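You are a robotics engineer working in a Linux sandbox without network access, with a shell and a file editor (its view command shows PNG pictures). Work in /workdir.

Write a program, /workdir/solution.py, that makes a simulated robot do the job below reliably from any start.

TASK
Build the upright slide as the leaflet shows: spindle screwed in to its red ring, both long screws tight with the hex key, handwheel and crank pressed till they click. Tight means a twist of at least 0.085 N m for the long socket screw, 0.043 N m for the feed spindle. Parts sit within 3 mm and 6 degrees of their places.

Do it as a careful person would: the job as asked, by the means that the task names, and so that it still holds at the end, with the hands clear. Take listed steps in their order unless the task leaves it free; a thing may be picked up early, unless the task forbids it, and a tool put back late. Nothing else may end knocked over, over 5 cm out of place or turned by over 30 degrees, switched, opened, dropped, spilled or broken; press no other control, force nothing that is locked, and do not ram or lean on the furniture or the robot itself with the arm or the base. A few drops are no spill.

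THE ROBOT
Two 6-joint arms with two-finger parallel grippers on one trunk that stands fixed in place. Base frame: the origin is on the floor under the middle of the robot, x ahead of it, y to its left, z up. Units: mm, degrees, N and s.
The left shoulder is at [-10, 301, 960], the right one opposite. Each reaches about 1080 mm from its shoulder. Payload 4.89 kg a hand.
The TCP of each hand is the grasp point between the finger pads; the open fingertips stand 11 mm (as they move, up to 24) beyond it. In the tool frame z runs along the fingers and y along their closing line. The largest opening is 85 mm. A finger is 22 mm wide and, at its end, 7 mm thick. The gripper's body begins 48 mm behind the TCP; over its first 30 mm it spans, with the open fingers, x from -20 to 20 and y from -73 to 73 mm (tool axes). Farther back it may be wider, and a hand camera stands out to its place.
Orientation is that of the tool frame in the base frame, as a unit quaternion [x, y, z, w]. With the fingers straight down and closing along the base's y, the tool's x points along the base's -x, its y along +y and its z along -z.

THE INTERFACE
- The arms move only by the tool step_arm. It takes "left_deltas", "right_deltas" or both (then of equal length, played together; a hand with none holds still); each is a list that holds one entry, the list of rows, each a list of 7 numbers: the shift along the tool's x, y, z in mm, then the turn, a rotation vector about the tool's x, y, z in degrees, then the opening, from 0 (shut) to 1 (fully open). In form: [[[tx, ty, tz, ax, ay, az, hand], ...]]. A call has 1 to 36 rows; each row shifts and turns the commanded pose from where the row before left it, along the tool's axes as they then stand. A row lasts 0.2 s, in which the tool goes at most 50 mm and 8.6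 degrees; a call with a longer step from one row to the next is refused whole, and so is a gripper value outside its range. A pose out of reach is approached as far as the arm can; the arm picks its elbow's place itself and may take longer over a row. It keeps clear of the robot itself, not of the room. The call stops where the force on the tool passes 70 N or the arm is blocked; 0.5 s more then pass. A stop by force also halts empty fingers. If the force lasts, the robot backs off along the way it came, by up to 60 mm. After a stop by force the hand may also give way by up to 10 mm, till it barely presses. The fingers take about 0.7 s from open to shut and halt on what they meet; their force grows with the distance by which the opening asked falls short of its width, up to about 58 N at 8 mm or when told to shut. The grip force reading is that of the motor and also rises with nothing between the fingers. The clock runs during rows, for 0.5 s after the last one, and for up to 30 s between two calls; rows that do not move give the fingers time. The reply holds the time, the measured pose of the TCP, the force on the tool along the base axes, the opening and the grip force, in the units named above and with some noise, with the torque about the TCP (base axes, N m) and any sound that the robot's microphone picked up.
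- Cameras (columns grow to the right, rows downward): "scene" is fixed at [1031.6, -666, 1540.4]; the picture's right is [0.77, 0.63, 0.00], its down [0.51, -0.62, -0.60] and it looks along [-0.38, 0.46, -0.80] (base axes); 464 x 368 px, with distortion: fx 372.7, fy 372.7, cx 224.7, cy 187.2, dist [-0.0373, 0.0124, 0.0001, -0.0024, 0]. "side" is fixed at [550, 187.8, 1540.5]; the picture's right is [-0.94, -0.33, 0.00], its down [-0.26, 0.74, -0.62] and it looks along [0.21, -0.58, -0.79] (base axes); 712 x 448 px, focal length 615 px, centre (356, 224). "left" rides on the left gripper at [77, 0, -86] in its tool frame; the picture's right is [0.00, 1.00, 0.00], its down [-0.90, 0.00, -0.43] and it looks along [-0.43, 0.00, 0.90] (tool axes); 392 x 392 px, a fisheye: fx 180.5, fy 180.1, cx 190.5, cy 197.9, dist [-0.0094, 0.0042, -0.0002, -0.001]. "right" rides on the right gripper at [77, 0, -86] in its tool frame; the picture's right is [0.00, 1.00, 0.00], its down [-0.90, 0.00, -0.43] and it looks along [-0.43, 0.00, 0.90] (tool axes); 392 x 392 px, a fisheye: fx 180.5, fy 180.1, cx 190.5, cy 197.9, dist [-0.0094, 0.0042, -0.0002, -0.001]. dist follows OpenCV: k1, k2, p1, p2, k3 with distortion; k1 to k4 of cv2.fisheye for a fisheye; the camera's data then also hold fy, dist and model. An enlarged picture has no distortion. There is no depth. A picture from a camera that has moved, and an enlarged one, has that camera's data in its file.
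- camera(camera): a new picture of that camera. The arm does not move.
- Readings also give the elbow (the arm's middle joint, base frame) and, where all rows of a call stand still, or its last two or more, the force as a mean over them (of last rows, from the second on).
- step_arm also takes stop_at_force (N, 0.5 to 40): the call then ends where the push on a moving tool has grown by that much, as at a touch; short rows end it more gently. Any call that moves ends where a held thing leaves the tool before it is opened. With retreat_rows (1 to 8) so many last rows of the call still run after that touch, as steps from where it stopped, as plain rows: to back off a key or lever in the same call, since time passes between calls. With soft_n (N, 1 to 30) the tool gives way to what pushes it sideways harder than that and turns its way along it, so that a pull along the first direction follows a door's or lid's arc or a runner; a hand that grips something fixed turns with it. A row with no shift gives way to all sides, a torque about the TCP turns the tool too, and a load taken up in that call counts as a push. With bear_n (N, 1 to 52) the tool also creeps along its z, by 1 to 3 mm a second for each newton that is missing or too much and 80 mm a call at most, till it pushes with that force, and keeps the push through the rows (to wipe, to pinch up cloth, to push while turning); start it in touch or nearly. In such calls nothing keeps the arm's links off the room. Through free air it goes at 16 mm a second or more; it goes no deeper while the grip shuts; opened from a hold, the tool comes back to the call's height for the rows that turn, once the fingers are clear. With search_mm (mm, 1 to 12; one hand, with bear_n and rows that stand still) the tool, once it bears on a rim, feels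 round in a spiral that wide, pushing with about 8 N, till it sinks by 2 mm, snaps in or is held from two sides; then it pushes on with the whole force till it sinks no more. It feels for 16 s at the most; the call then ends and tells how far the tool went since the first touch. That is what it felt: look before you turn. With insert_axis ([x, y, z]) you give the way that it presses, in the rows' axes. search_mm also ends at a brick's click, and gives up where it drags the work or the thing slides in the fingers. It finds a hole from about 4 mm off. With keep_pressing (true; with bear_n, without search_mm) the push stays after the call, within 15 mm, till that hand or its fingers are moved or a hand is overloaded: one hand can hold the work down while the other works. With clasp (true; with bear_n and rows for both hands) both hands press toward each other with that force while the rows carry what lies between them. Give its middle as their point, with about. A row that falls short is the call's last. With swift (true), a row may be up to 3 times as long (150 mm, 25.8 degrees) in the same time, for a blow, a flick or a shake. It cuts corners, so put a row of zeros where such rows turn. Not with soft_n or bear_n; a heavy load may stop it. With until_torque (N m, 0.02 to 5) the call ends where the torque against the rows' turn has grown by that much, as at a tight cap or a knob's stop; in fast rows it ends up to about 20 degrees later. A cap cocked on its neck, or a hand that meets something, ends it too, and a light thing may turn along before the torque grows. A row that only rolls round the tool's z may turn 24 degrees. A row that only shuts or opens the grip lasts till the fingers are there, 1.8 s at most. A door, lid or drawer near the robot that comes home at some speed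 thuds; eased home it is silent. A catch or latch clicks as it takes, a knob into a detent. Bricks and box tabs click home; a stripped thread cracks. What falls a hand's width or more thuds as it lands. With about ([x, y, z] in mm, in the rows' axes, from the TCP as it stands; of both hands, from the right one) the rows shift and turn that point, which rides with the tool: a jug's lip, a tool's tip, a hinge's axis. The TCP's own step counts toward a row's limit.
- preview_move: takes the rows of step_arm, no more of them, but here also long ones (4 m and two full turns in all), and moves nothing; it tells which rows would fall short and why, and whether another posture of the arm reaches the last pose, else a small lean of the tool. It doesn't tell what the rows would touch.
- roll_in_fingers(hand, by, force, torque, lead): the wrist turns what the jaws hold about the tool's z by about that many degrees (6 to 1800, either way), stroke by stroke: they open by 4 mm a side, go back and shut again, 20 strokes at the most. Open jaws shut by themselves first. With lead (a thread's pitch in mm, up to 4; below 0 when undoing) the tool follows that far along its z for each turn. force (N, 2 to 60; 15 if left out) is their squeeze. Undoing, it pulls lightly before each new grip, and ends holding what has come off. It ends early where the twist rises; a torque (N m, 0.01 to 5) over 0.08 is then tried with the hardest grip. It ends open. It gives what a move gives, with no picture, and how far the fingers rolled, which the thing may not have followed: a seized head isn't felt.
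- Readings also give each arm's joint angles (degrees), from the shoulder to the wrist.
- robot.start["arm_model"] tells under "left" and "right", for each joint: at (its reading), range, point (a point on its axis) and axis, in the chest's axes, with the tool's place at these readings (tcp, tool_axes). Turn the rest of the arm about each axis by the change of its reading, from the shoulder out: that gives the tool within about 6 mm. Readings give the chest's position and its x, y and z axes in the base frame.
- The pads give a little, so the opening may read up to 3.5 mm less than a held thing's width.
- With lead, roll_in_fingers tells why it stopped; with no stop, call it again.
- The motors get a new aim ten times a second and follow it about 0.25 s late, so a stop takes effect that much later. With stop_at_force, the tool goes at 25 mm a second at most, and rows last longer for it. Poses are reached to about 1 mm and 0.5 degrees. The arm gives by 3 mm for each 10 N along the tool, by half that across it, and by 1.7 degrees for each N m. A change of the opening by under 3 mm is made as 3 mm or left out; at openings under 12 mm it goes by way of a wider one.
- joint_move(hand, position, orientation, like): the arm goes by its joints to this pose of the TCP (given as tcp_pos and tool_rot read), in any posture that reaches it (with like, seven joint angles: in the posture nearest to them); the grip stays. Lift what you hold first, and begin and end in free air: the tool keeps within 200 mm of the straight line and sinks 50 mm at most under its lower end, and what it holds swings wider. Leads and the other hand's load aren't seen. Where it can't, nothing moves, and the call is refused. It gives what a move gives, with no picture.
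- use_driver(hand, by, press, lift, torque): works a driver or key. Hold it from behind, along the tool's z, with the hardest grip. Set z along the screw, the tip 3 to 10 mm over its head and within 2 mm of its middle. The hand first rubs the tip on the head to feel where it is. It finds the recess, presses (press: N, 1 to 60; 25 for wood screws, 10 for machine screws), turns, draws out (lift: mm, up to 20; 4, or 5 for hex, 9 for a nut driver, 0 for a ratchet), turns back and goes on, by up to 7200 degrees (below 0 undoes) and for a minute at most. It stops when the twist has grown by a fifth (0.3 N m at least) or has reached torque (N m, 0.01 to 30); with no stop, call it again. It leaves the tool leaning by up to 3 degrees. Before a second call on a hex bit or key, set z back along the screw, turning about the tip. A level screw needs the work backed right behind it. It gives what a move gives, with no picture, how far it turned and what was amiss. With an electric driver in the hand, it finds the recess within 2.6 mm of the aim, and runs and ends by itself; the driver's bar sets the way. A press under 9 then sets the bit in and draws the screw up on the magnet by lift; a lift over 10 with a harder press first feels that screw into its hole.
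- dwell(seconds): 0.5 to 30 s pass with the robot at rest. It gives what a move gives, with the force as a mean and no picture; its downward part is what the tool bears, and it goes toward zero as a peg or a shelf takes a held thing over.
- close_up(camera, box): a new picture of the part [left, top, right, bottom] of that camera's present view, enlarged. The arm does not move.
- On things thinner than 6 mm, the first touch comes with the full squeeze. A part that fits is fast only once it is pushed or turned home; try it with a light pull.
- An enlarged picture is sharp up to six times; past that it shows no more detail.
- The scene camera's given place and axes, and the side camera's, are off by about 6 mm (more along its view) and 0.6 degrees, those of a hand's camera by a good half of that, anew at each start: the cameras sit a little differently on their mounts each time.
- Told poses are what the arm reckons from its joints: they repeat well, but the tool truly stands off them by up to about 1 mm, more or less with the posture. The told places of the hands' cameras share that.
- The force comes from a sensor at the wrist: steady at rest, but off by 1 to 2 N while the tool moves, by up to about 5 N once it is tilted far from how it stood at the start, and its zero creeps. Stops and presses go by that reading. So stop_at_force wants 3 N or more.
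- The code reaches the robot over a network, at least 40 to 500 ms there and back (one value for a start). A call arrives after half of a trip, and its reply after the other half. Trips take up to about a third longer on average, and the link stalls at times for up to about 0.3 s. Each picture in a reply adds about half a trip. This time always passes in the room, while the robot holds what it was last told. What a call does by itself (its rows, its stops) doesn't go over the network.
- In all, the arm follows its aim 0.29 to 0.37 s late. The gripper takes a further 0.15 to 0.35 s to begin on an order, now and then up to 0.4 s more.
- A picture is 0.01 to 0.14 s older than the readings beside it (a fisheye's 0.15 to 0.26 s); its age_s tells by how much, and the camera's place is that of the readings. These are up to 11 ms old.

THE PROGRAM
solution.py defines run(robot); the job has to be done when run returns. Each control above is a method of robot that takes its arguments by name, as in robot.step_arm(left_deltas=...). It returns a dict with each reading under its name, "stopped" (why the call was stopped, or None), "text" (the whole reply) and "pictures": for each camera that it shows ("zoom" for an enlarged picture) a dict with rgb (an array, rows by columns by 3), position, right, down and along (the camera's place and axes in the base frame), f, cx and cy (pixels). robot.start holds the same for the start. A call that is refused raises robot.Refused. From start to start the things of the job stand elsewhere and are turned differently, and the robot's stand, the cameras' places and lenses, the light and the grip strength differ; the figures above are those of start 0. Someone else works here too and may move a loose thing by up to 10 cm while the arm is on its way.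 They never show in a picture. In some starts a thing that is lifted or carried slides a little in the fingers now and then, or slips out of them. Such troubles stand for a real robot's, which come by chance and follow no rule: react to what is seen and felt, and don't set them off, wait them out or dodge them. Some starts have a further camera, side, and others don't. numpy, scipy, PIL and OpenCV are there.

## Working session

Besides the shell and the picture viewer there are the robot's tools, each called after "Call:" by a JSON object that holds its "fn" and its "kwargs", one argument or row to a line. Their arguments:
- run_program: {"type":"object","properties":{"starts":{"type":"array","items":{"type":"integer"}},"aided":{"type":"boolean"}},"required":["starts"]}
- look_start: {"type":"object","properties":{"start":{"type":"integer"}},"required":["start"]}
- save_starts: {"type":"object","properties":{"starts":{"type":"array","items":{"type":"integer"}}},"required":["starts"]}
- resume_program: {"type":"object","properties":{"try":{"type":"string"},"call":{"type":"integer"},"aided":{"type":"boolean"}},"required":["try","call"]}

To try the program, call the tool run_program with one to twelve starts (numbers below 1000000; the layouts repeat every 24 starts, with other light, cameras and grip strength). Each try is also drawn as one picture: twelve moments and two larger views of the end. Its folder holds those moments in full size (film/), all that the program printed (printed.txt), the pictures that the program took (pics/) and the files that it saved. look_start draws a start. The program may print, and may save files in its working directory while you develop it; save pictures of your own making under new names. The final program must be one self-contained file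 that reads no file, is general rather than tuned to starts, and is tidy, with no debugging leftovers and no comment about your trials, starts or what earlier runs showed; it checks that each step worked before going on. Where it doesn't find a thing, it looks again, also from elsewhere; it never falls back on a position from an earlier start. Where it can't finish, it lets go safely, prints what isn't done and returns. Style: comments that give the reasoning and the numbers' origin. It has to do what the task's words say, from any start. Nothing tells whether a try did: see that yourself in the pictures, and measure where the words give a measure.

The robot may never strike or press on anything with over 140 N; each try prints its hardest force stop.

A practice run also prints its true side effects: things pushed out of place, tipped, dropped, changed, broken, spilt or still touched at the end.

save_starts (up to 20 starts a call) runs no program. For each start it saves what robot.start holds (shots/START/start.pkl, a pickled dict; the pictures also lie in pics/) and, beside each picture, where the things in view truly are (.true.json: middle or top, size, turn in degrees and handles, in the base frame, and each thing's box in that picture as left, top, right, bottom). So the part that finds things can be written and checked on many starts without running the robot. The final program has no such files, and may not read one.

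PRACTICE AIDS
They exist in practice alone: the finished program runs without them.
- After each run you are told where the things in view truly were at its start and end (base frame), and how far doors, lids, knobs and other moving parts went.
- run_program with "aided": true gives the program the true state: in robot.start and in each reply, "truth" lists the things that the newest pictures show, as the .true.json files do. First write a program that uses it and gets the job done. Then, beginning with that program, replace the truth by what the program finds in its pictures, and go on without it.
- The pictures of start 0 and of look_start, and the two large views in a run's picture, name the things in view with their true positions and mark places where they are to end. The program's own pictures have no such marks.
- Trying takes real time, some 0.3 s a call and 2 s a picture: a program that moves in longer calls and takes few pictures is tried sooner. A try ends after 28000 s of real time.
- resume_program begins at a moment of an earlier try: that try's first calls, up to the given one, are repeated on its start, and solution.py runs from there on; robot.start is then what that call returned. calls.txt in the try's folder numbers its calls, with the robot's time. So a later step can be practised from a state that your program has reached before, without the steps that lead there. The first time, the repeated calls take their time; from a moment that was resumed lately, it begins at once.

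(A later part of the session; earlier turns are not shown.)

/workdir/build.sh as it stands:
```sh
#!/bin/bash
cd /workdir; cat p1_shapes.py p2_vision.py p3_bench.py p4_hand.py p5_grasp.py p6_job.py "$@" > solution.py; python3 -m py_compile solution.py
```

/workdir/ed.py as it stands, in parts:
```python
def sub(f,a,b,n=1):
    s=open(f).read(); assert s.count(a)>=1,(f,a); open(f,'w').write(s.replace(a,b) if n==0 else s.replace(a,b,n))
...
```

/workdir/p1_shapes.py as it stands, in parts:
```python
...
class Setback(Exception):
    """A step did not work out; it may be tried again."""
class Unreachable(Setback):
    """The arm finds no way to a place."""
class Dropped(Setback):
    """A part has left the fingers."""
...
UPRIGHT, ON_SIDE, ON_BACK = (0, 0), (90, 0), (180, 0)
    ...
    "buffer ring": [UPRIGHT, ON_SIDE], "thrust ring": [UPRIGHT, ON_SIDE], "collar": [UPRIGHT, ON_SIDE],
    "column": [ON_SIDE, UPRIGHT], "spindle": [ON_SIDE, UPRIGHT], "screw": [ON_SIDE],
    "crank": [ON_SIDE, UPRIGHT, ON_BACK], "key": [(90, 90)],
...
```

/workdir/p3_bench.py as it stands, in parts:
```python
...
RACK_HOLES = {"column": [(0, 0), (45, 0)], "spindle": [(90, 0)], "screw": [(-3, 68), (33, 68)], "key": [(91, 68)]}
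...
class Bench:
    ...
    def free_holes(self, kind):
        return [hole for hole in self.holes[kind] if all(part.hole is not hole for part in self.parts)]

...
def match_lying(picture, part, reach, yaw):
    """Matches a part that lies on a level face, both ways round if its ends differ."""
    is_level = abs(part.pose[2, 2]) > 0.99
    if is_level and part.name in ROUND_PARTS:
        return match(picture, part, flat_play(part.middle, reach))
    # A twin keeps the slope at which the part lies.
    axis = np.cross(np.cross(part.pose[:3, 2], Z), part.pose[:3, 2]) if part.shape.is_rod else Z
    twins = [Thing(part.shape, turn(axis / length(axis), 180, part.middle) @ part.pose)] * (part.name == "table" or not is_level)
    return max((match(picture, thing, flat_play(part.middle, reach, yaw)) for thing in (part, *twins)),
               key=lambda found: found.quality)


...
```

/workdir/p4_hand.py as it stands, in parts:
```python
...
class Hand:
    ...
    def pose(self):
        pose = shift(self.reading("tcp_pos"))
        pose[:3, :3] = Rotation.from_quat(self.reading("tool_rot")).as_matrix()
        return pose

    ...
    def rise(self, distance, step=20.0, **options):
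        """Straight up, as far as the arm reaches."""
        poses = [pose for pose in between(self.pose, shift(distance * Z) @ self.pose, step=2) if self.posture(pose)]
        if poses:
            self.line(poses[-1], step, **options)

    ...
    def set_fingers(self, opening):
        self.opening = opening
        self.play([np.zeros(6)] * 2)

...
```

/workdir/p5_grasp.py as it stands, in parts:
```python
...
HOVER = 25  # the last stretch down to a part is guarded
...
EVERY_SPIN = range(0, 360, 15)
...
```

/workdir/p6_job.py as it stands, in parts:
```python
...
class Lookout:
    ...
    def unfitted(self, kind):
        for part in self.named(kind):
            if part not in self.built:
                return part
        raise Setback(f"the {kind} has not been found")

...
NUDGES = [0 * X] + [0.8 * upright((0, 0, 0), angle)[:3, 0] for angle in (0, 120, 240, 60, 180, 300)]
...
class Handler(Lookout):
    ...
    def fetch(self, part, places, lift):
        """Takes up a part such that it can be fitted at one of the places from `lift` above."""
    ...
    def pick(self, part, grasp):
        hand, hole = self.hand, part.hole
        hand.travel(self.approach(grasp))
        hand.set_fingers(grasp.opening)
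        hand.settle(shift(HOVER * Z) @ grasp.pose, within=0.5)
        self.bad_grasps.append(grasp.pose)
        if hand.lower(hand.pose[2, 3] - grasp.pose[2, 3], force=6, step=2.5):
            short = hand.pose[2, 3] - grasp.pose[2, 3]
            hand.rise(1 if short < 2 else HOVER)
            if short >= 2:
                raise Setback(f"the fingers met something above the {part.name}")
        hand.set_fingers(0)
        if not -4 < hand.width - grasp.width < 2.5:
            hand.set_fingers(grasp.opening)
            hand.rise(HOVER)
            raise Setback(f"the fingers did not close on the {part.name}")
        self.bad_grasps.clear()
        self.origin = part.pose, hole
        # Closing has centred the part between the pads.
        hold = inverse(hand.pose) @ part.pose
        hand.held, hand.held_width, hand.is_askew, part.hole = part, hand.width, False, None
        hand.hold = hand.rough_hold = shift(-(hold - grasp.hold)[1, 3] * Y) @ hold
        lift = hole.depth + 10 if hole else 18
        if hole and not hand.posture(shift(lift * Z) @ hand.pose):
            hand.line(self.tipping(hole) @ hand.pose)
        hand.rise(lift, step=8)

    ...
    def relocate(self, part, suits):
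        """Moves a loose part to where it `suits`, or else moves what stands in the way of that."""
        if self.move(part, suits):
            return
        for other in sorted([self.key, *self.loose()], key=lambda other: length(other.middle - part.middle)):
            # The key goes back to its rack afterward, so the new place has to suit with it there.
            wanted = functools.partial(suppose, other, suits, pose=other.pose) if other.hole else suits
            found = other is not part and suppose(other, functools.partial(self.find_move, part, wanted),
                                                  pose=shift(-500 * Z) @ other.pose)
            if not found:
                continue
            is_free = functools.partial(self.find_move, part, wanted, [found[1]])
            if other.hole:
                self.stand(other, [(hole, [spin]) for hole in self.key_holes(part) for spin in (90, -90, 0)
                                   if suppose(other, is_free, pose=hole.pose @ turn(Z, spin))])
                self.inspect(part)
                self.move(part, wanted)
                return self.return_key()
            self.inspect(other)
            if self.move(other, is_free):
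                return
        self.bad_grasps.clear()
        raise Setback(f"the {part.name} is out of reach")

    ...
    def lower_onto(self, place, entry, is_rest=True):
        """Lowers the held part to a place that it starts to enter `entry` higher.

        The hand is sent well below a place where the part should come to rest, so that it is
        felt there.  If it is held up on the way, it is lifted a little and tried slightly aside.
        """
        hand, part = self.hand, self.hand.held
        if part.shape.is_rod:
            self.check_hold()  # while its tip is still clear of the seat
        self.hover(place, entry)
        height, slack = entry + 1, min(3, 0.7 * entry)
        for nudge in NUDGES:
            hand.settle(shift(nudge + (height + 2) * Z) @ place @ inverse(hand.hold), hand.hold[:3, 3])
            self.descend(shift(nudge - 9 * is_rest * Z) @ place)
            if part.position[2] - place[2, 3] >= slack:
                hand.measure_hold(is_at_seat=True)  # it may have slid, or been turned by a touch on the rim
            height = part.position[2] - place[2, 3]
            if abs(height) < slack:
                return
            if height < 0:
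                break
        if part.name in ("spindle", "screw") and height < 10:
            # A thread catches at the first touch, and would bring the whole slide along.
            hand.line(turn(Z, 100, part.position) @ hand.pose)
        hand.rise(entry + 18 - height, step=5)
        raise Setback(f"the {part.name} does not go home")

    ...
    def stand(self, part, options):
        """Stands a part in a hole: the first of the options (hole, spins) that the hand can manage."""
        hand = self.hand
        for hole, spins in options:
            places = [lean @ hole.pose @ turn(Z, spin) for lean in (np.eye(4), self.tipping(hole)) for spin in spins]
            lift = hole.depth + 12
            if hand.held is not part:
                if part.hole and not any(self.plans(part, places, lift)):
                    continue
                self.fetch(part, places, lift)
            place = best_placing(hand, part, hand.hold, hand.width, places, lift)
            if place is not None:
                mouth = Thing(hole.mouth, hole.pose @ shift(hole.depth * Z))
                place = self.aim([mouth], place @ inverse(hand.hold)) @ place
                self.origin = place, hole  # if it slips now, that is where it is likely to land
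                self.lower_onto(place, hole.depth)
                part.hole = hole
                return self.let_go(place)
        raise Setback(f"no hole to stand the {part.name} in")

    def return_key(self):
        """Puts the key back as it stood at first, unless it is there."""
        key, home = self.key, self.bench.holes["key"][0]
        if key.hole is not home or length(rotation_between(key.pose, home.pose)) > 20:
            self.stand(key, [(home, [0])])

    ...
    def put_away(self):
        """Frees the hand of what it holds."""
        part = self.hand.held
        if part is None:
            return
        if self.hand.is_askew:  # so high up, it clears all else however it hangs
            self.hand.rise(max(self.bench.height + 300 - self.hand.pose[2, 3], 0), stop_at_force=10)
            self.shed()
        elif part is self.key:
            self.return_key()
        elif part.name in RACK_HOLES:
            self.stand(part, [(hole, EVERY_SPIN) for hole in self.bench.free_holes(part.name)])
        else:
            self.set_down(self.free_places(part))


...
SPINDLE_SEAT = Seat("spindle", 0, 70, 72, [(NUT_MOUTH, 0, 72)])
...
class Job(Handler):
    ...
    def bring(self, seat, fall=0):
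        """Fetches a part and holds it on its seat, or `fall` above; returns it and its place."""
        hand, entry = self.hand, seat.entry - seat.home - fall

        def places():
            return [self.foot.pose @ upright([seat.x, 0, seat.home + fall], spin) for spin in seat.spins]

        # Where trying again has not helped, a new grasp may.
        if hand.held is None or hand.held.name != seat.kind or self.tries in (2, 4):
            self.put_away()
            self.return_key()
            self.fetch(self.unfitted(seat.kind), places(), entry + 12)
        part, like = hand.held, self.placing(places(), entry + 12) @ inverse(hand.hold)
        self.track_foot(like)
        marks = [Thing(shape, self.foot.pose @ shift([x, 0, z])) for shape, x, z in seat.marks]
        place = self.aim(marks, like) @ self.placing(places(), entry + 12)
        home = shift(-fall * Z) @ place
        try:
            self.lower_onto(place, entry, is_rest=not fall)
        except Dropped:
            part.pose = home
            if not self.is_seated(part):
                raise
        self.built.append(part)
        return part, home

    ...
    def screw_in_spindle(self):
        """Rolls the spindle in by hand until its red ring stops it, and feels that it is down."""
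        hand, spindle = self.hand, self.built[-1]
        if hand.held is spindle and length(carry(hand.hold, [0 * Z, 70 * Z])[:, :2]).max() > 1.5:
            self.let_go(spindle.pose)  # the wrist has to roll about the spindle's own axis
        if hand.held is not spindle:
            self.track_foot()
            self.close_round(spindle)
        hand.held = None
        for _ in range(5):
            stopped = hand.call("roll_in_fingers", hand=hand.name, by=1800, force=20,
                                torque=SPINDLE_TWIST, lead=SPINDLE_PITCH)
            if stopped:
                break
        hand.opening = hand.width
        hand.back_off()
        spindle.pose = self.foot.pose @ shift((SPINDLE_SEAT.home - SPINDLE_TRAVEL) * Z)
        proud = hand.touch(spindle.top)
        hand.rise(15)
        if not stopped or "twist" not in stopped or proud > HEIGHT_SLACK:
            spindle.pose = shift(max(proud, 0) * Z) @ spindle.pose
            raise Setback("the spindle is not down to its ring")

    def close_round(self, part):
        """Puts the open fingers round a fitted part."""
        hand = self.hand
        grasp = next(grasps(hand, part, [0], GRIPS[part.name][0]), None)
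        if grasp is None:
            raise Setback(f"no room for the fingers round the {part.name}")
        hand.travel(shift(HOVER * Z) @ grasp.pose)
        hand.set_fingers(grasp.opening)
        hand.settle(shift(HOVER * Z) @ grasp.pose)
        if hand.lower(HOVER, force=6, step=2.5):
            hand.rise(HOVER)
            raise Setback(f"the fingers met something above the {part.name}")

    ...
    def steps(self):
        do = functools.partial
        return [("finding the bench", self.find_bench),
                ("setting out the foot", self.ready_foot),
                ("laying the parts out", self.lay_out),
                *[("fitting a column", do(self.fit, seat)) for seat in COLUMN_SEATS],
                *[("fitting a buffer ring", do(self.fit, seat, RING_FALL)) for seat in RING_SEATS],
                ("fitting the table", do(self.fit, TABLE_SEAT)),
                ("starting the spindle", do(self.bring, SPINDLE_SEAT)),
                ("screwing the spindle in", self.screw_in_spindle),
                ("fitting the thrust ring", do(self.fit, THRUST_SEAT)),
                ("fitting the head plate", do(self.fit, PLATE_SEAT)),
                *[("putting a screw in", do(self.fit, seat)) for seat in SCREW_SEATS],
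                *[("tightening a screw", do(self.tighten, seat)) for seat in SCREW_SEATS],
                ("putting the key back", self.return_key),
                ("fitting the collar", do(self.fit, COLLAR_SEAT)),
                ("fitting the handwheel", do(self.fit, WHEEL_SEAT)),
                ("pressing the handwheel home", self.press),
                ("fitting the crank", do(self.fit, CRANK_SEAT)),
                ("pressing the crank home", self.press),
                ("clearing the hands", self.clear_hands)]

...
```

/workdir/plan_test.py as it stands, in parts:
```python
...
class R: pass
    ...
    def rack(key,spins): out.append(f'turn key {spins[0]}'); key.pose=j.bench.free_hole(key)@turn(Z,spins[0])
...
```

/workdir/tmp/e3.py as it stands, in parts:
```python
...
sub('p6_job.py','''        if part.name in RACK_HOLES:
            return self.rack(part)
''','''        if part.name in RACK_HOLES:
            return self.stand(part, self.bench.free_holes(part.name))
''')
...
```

```bash
cd /workdir; mkdir -p bak24; cp p?_*.py bak24/; cat > e25.py <<'EOF'
from ed import *
f='p6_job.py'
sub(f,'''    def return_key(self):
''','''    def rack(self, part):
        self.stand(part, [(hole, EVERY_SPIN) for hole in self.bench.free_holes(part.name)])

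    def return_key(self):
''')
sub(f,'''            self.stand(part, [(hole, EVERY_SPIN) for hole in self.bench.free_holes(part.name)])
        else:
            self.set_down''','''            self.rack(part)
        else:
            self.set_down''')
sub(f,'''            self.fetch(self.unfitted(seat.kind), places(), entry + 12)
''','''            part = self.unfitted(seat.kind)
            # A rod that has fallen is truer in the fingers if it is taken from its rack again,
            # but the leaning hand may not reach that, so now and then it goes straight in.
            if part.name in RACK_HOLES and not part.hole and self.setbacks % 3:
                self.rack(part)
            self.fetch(part, places(), entry + 12)
''')
sub(f,'''        height, slack = entry + 1, min(3, 0.7 * entry)
        for nudge in NUDGES:
''','''        height, slack = entry + 1, min(3, 0.7 * entry)
        # A rod that was taken up lying may be tipped toward the camera, which hardly shows.
        across = np.cross(Z, hand.pose[:3, 1])
        wider = [miss * across for miss in (2, -2, 3.5, -3.5) if part.shape.is_rod and hand.pose[2, 2] > -0.9]
        for nudge in NUDGES + wider:
''')
sub(f,'''        hand, spindle = self.hand, self.built[-1]
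        if hand.held is spindle and length''','''        if self.built[-1].name != "spindle":
            self.bring(SPINDLE_SEAT)
        hand, spindle = self.hand, self.built[-1]
        if hand.held is spindle and length''')
sub(f,'''            self.close_round(spindle)
''','''            self.regrip(spindle)
''')
sub(f,'''    def close_round(self, part):
        """Puts the open fingers round a fitted part."""''','''    def regrip(self, part):
        """Shuts the fingers on a fitted part, from straight above."""''')
sub(f,'''            raise Setback(f"the fingers met something above the {part.name}")

    def tighten''','''            raise Setback(f"the fingers met something above the {part.name}")
        hand.set_fingers(0)
        if hand.width < grasp.width / 2:
            hand.rise(HOVER)
            self.built.remove(part)
            raise Dropped(part)

    def tighten''')
sub(f,'''                ("starting the spindle", do(self.bring, SPINDLE_SEAT)),
''','')
f='p1_shapes.py'
sub(f,'''"column": [ON_SIDE, UPRIGHT], "spindle": [ON_SIDE, UPRIGHT], "screw": [ON_SIDE],''',
'''"column": [ON_SIDE, UPRIGHT], "screw": [ON_SIDE],
    "spindle": [(94, 0), UPRIGHT],  # it lies level on its ring, or 7 degrees down at the top''')
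f='p3_bench.py'
sub(f,'''    # A twin keeps the slope at which the part lies.
    axis = np.cross(np.cross(part.pose[:3, 2], Z), part.pose[:3, 2]) if part.shape.is_rod else Z
''','''    # The twin of a rod that leans on something keeps that slope.
    is_propped = part.shape.is_rod and abs(part.pose[2, 2]) > 0.14
    axis = np.cross(np.cross(part.pose[:3, 2], Z), part.pose[:3, 2]) if is_propped else Z
''')
EOF
python3 e25.py && ./build.sh && grep -n "SPINDLE_SEAT\|starting the spindle" mock.py hooks*.py; grep -n "rest\[2, 2\]\|pose\[2, 2\]" p*.py
```

```text
hooks_dropall.py:50:    seats = [*COLUMN_SEATS, *RING_SEATS, TABLE_SEAT, SPINDLE_SEAT, THRUST_SEAT, PLATE_SEAT, *SCREW_SEATS, Seat('key', 24, 136, 140, []), COLLAR_SEAT, WHEEL_SEAT, CRANK_SEAT]
hooks_rec.py:75:    seats = [*COLUMN_SEATS, *RING_SEATS, TABLE_SEAT, SPINDLE_SEAT, THRUST_SEAT, PLATE_SEAT, *SCREW_SEATS, Seat('key', 24, 136, 140, []) ._replace(spins=EVERY_SPIN), COLLAR_SEAT, WHEEL_SEAT, CRANK_SEAT]
p1_shapes.py:340:    return rests(kind)[0][2, 2] - pose[2, 2]
p3_bench.py:150:        yaws = [0] if part.name in ROUND_PARTS and abs(rest[2, 2]) > 0.99 else range(0, 360, step)
p3_bench.py:175:            is_steady = part.name in RACK_HOLES or np.isclose(abs(rest[2, 2]), abs(ways[0][2, 2]))
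p3_bench.py:185:            favour = 1.08 if rest[2, 2] < -0.9 and part.name == "head plate" else 1
p3_bench.py:222:    if abs(pose[2, 2]) < 0.9 or part.name not in ("table", "handwheel"):
p3_bench.py:225:    down, up = sorted([pose, pose @ turn(Y, 180, top / 2)], key=lambda pose: pose[2, 2])
p3_bench.py:233:    is_level = abs(part.pose[2, 2]) > 0.99
p3_bench.py:237:    is_propped = part.shape.is_rod and abs(part.pose[2, 2]) > 0.14
p4_hand.py:54:        lean = normal / (length(normal) + 1e-12) * np.arctan2(length(normal), -pose[2, 2])
p5_grasp.py:39:    closing = axes[:, 1] if part.pose[2, 2] < 0.9 else 0 * Y
p5_grasp.py:49:    askew = np.cross(Z, part.pose[:3, 2]) * (part.pose[2, 2] > 0.9)
p5_grasp.py:99:        if posture and pose[2, 2] < -0.17 and hand.posture(shift(lift * Z) @ pose):
p6_job.py:221:        leans = FITTING_LEANS if part.pose[2, 2] > 0.9 else TIPPING_LEANS
p6_job.py:422:        wider = [miss * across for miss in (2, -2, 3.5, -3.5) if part.shape.is_rod and hand.pose[2, 2] > -0.9]
```

```bash
cd /workdir; cat > e26.py <<'EOF'
from ed import *
f='p6_job.py'
sub(f,'''            # A rod that has fallen is truer in the fingers if it is taken from its rack again,
            # but the leaning hand may not reach that, so now and then it goes straight in.
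            if part.name in RACK_HOLES and not part.hole and self.setbacks % 3:
                self.rack(part)
            self.fetch(part, places(), entry + 12)
''','''            if part.name in RACK_HOLES and not part.hole:
                # A rod that has fallen sits truer in the fingers if it is taken from its rack again.
                with contextlib.suppress(Unreachable):
                    self.rack(part)
            if hand.held is not part:
                self.put_away()
                self.fetch(part, places(), entry + 12)
''')
sub(f,'raise Setback(f"the {part.name} is out of reach")','raise Unreachable(f"the {part.name} is out of reach")')
sub(f,'raise Setback(f"no hole to stand the {part.name} in")','raise Unreachable(f"no hole to stand the {part.name} in")')
EOF
python3 e26.py; cp hooks_rec.py tmp/h.py; echo "_FLIPS = ('screw','spindle','column'); _DROPS = 0" >> tmp/h.py; ./build.sh hooks.py tmp/h.py
```

```text
(no output)
```

Call:
{"fn": "run_program", "kwargs": {
  "starts": [5,6],
  "aided": true
}}

```text
start 5: the program ran to its end; ended at 1744 s after 782 calls; force stops 0; side effects: none; picture: runs/050_start5/film.png
truly, at the start (base frame, mm): slide foot middle [794.0, -253.0, 751.0], turned 115.0 degrees; guide column middle [685.0, -140.0, 794.0], turned -90.0 degrees; red buffer ring middle [810.0, -459.0, 744.0], turned 175.0 degrees; guide column middle [730.0, -140.0, 794.0], turned -90.0 degrees; red buffer ring middle [620.0, -124.0, 744.0], turned 29.0 degrees; slide table middle [668.0, -273.0, 761.0], turned 82.0 degrees; thrust ring middle [954.0, -94.0, 743.0], turned -54.0 degrees; head plate middle [835.0, -380.0, 748.0], turned -70.0 degrees; graduated collar middle [902.0, -313.0, 746.0],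 turned -165.0 degrees; long socket screw middle [684.0, -72.0, 806.0], turned -90.0 degrees; long socket screw middle [720.0, -72.0, 806.0], turned -90.0 degrees; feed spindle middle [775.0, -140.0, 786.0], turned -90.0 degrees; slide handwheel middle [706.0, -402.0, 748.0], turned -31.0 degrees; crank handle middle [737.0, -13.0, 746.0], turned -87.0 degrees; stepped shaft middle [680.0, 40.0, 774.0], turned -90.0 degrees; gear spacer middle [670.0, 140.0, 744.0], turned -90.0 degrees
truly, at the end (base frame, mm): slide foot middle [794.0, -252.0, 751.0], turned 115.0 degrees; guide column middle [783.0, -231.0, 802.0], turned 17.0 degrees; red buffer ring middle [783.0, -230.0, 766.0], turned 144.0 degrees; guide column middle [804.0, -274.0, 802.0], turned -91.0 degrees; red buffer ring middle [804.0, -274.0, 766.0], turned 20.0 degrees; slide table middle [790.0, -254.0, 791.0], turned -64.0 degrees; thrust ring middle [794.0, -252.0, 848.0], turned -90.0 degrees; head plate middle [794.0, -252.0, 856.0], turned 115.0 degrees; graduated collar middle [794.0, -252.0, 870.0], turned -154.0 degrees; long socket screw middle [784.0, -230.0, 808.0], turned 72.0 degrees; long socket screw middle [804.0, -274.0, 808.0], turned 41.0 degrees; feed spindle middle [794.0, -252.0, 844.0], turned -6.0 degrees; slide handwheel middle [794.0, -252.0, 885.0], turned -65.0 degrees; crank handle middle [802.0, -269.0, 903.0], turned -153.0 degrees; blue hex key middle [776.0, -72.0, 797.0], turned -90.0 degrees; leaflet middle [1088.0, -356.0, 873.0], turned -83.0 degrees
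  setback: flipped
  setback: flipped
  setback: flipped
The upright slide is built.

start 6: the program ran to its end; ended at 1680 s after 815 calls; force stops 0; side effects: none; picture: runs/050_start6/film.png
truly, at the start (base frame, mm): slide foot middle [894.0, -271.0, 751.0], turned 86.0 degrees; guide column middle [735.0, -140.0, 794.0], turned -90.0 degrees; red buffer ring middle [796.0, -5.0, 744.0], turned 137.0 degrees; guide column middle [780.0, -140.0, 794.0], turned -90.0 degrees; red buffer ring middle [906.0, 1.0, 744.0], turned 69.0 degrees; slide table middle [741.0, -231.0, 761.0], turned -107.0 degrees; thrust ring middle [974.0, -203.0, 743.0], turned -149.0 degrees; head plate middle [832.0, -470.0, 748.0], turned -91.0 degrees; graduated collar middle [799.0, -558.0, 746.0], turned -52.0 degrees; long socket screw middle [734.0, -72.0, 806.0], turned -90.0 degrees; long socket screw middle [770.0, -72.0, 806.0], turned -90.0 degrees; feed spindle middle [825.0, -140.0, 786.0], turned -90.0 degrees; slide handwheel middle [729.0, -412.0, 748.0], turned 97.0 degrees; crank handle middle [770.0, -306.0, 746.0], turned -50.0 degrees; stepped shaft middle [730.0, 40.0, 774.0], turned -90.0 degrees; gear spacer middle [720.0, 140.0, 744.0], turned -90.0 degrees
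truly, at the end (base frame, mm): slide foot middle [895.0, -271.0, 751.0], turned 86.0 degrees; guide column middle [896.0, -248.0, 802.0], turned -6.0 degrees; red buffer ring middle [894.0, -295.0, 766.0], turned -76.0 degrees; guide column middle [893.0, -295.0, 802.0], turned -57.0 degrees; red buffer ring middle [897.0, -248.0, 766.0], turned 35.0 degrees; slide table middle [891.0, -271.0, 791.0], turned -93.0 degrees; thrust ring middle [895.0, -271.0, 848.0], turned -60.0 degrees; head plate middle [895.0, -271.0, 856.0], turned -94.0 degrees; graduated collar middle [895.0, -272.0, 870.0], turned -145.0 degrees; long socket screw middle [896.0, -247.0, 808.0], turned 38.0 degrees; long socket screw middle [893.0, -295.0, 808.0], turned 30.0 degrees; feed spindle middle [895.0, -271.0, 844.0], turned -50.0 degrees; slide handwheel middle [895.0, -271.0, 885.0], turned -93.0 degrees; crank handle middle [894.0, -290.0, 903.0], turned 43.0 degrees; leaflet middle [1112.0, -328.0, 873.0], turned -87.0 degrees; blue hex key middle [826.0, -71.0, 797.0], turned -90.0 degrees
truly, parts that move: door turns from 0 (shut) to 100 (open) degrees: 0 at the start, 0 to 0 on the way, 0 at the end
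  setback: flipped
  setback: flipped
  setback: flipped
  setback: the column left the fingers
The upright slide is built.
```

```bash
cd /workdir; grep "@@\|##" runs/050_start5/log.txt runs/050_start6/log.txt | cut -c1-260; grep -n "lower_onto\|stand " runs/050_start5/log.txt | cut -c1-200 | head -30
```

```text
runs/050_start5/log.txt:[ 166.0| 72] @@ FLIP -45 screw -> [ 209. -349.    3.] tilt 89 low -5
runs/050_start5/log.txt:[ 166.0| 72] ##   setback: flipped
runs/050_start5/log.txt:[ 169.1| 75] @@   seen 5 1 [(209.0, -349.0, 5.0, 90)] truly [ 209. -349.    3.] tilt 89 low -5
runs/050_start5/log.txt:[ 169.1| 76] @@ RESULT ok 1 setbacks [ 209. -349.    3.] tilt 89 low -5 off 2 tilt 90
runs/050_start5/log.txt:[ 221.3| 97] @@ FLIP -45 spindle -> [ -32. -286.    8.] tilt 93 low -4
runs/050_start5/log.txt:[ 221.3| 97] ##   setback: flipped
runs/050_start5/log.txt:[ 224.4|100] @@   seen 7 1 [(-33.0, -287.0, 9.0, 94)] truly [ -32. -286.    8.] tilt 93 low -4
runs/050_start5/log.txt:[ 224.4|101] @@ RESULT ok 1 setbacks [ -32. -286.    8.] tilt 93 low -4 off 1 tilt 94
runs/050_start5/log.txt:[ 279.9|123] @@ FLIP -45 column -> [187. -90.   6.] tilt 90 low -2
runs/050_start5/log.txt:[ 279.9|123] ##   setback: flipped
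runs/050_start5/log.txt:[ 282.9|126] @@   seen 9 1 [(187.0, -90.0, 7.0, 90)] truly [187. -90.   6.] tilt 90 low -2
runs/050_start5/log.txt:[ 282.9|127] @@ RESULT ok 1 setbacks [187. -90.   6.] tilt 90 low -2 off 1 tilt 90
runs/050_start5/log.txt:[1744.0|782] ## The upright slide is built.
runs/050_start6/log.txt:[ 160.1| 74] @@ FLIP -45 screw -> [ 157. -332.    4.] tilt 89 low -5
runs/050_start6/log.txt:[ 160.1| 74] ##   setback: flipped
runs/050_start6/log.txt:[ 162.8| 77] @@   seen 5 1 [(157.0, -333.0, 5.0, 90)] truly [ 157. -332.    4.] tilt 89 low -5
runs/050_start6/log.txt:[ 162.8| 78] @@ RESULT ok 1 setbacks [ 157. -332.    4.] tilt 89 low -5 off 1 tilt 90
runs/050_start6/log.txt:[ 209.9| 98] @@ FLIP -45 spindle -> [ 109. -234.    9.] tilt 94 low -4
runs/050_start6/log.txt:[ 209.9| 98] ##   setback: flipped
runs/050_start6/log.txt:[ 212.7|101] @@   seen 7 1 [(110.0, -235.0, 9.0, 94)] truly [ 109. -234.    9.] tilt 94 low -4
runs/050_start6/log.txt:[ 212.7|102] @@ RESULT ok 1 setbacks [ 109. -234.    9.] tilt 94 low -4 off 1 tilt 94
runs/050_start6/log.txt:[ 264.4|123] @@ FLIP -45 column -> [  10. -213.    7.] tilt 90 low -2
runs/050_start6/log.txt:[ 264.4|123] ##   setback: flipped
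runs/050_start6/log.txt:[ 267.2|126] @@   seen 9 1 [(10.0, -213.0, 7.0, 90)] truly [  10. -213.    7.] tilt 90 low -2
runs/050_start6/log.txt:[ 267.2|127] @@ RESULT ok 1 setbacks [  10. -213.    7.] tilt 90 low -2 off 0 tilt 90
runs/050_start6/log.txt:[ 379.8|191] ##   setback: the column left the fingers
runs/050_start6/log.txt:[1679.7|815] ## The upright slide is built.
101:[ 342.1|151] lower_onto ('miss', array([-0.2 ,  0.35, -0.33])) cpu 1.0
102:[ 347.0|154] stand ('column', array([ 684.56, -139.36,  794.85])) cpu 2.6
118:[ 386.1|176] lower_onto ('miss', array([ 0.38,  0.15, -0.32])) cpu 0.7
135:[ 427.6|201] lower_onto ('miss', array([ 0.57, -0.16,  0.05])) cpu 0.7
152:[ 482.8|229] lower_onto ('miss', array([0.06, 0.26, 1.28])) cpu 0.7
170:[ 536.8|257] lower_onto ('miss', array([ 0.96, -0.55,  0.87])) cpu 0.8
191:[ 597.3|286] lower_onto ('miss', array([0.55, 0.15, 0.06])) cpu 0.7
214:[ 660.1|319] lower_onto ('miss', array([ 0.64,  0.49, -1.14])) cpu 1.2
215:[ 665.5|322] stand ('spindle', array([ 775.4 , -140.12,  787.35])) cpu 2.6
231:[ 704.8|344] lower_onto ('miss', array([ 0.34,  0.29, -0.01])) cpu 0.8
254:[ 931.0|377] lower_onto ('miss', array([-0.12,  0.14, -0.26])) cpu 0.8
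271:[ 991.0|405] lower_onto ('miss', array([ 0.62, -0.03, -0.26])) cpu 0.8
290:[1047.4|431] lower_onto ('miss', array([ 0.2 , -0.3 , -1.09])) cpu 0.8
291:[1052.1|434] stand ('screw', array([681.49, -72.1 , 806.85])) cpu 2.4
311:[1113.5|461] lower_onto ('miss', array([-0.25, -0.57, -0.62])) cpu 0.8
332:[1173.8|489] lower_onto ('miss', array([ 0.15,  0.24, -0.76])) cpu 0.9
457:[1513.4|660] lower_onto ('miss', array([ 0.75, -0.21,  0.31])) cpu 0.6
458:[1518.4|663] stand ('key', array([774.95, -71.72, 797.25])) cpu 1.1
474:[1562.0|686] lower_onto ('miss', array([-0.38, -0.6 ,  0.22])) cpu 0.7
490:[1611.1|713] lower_onto ('miss', array([0.1 , 0.04, 0.32])) cpu 0.7
528:[1716.7|768] lower_onto ('miss', array([ 0.07, -0.2 ,  0.11])) cpu 0.8
```

```bash
cd /workdir; ./build.sh hooks.py
```

```text
(no output)
```

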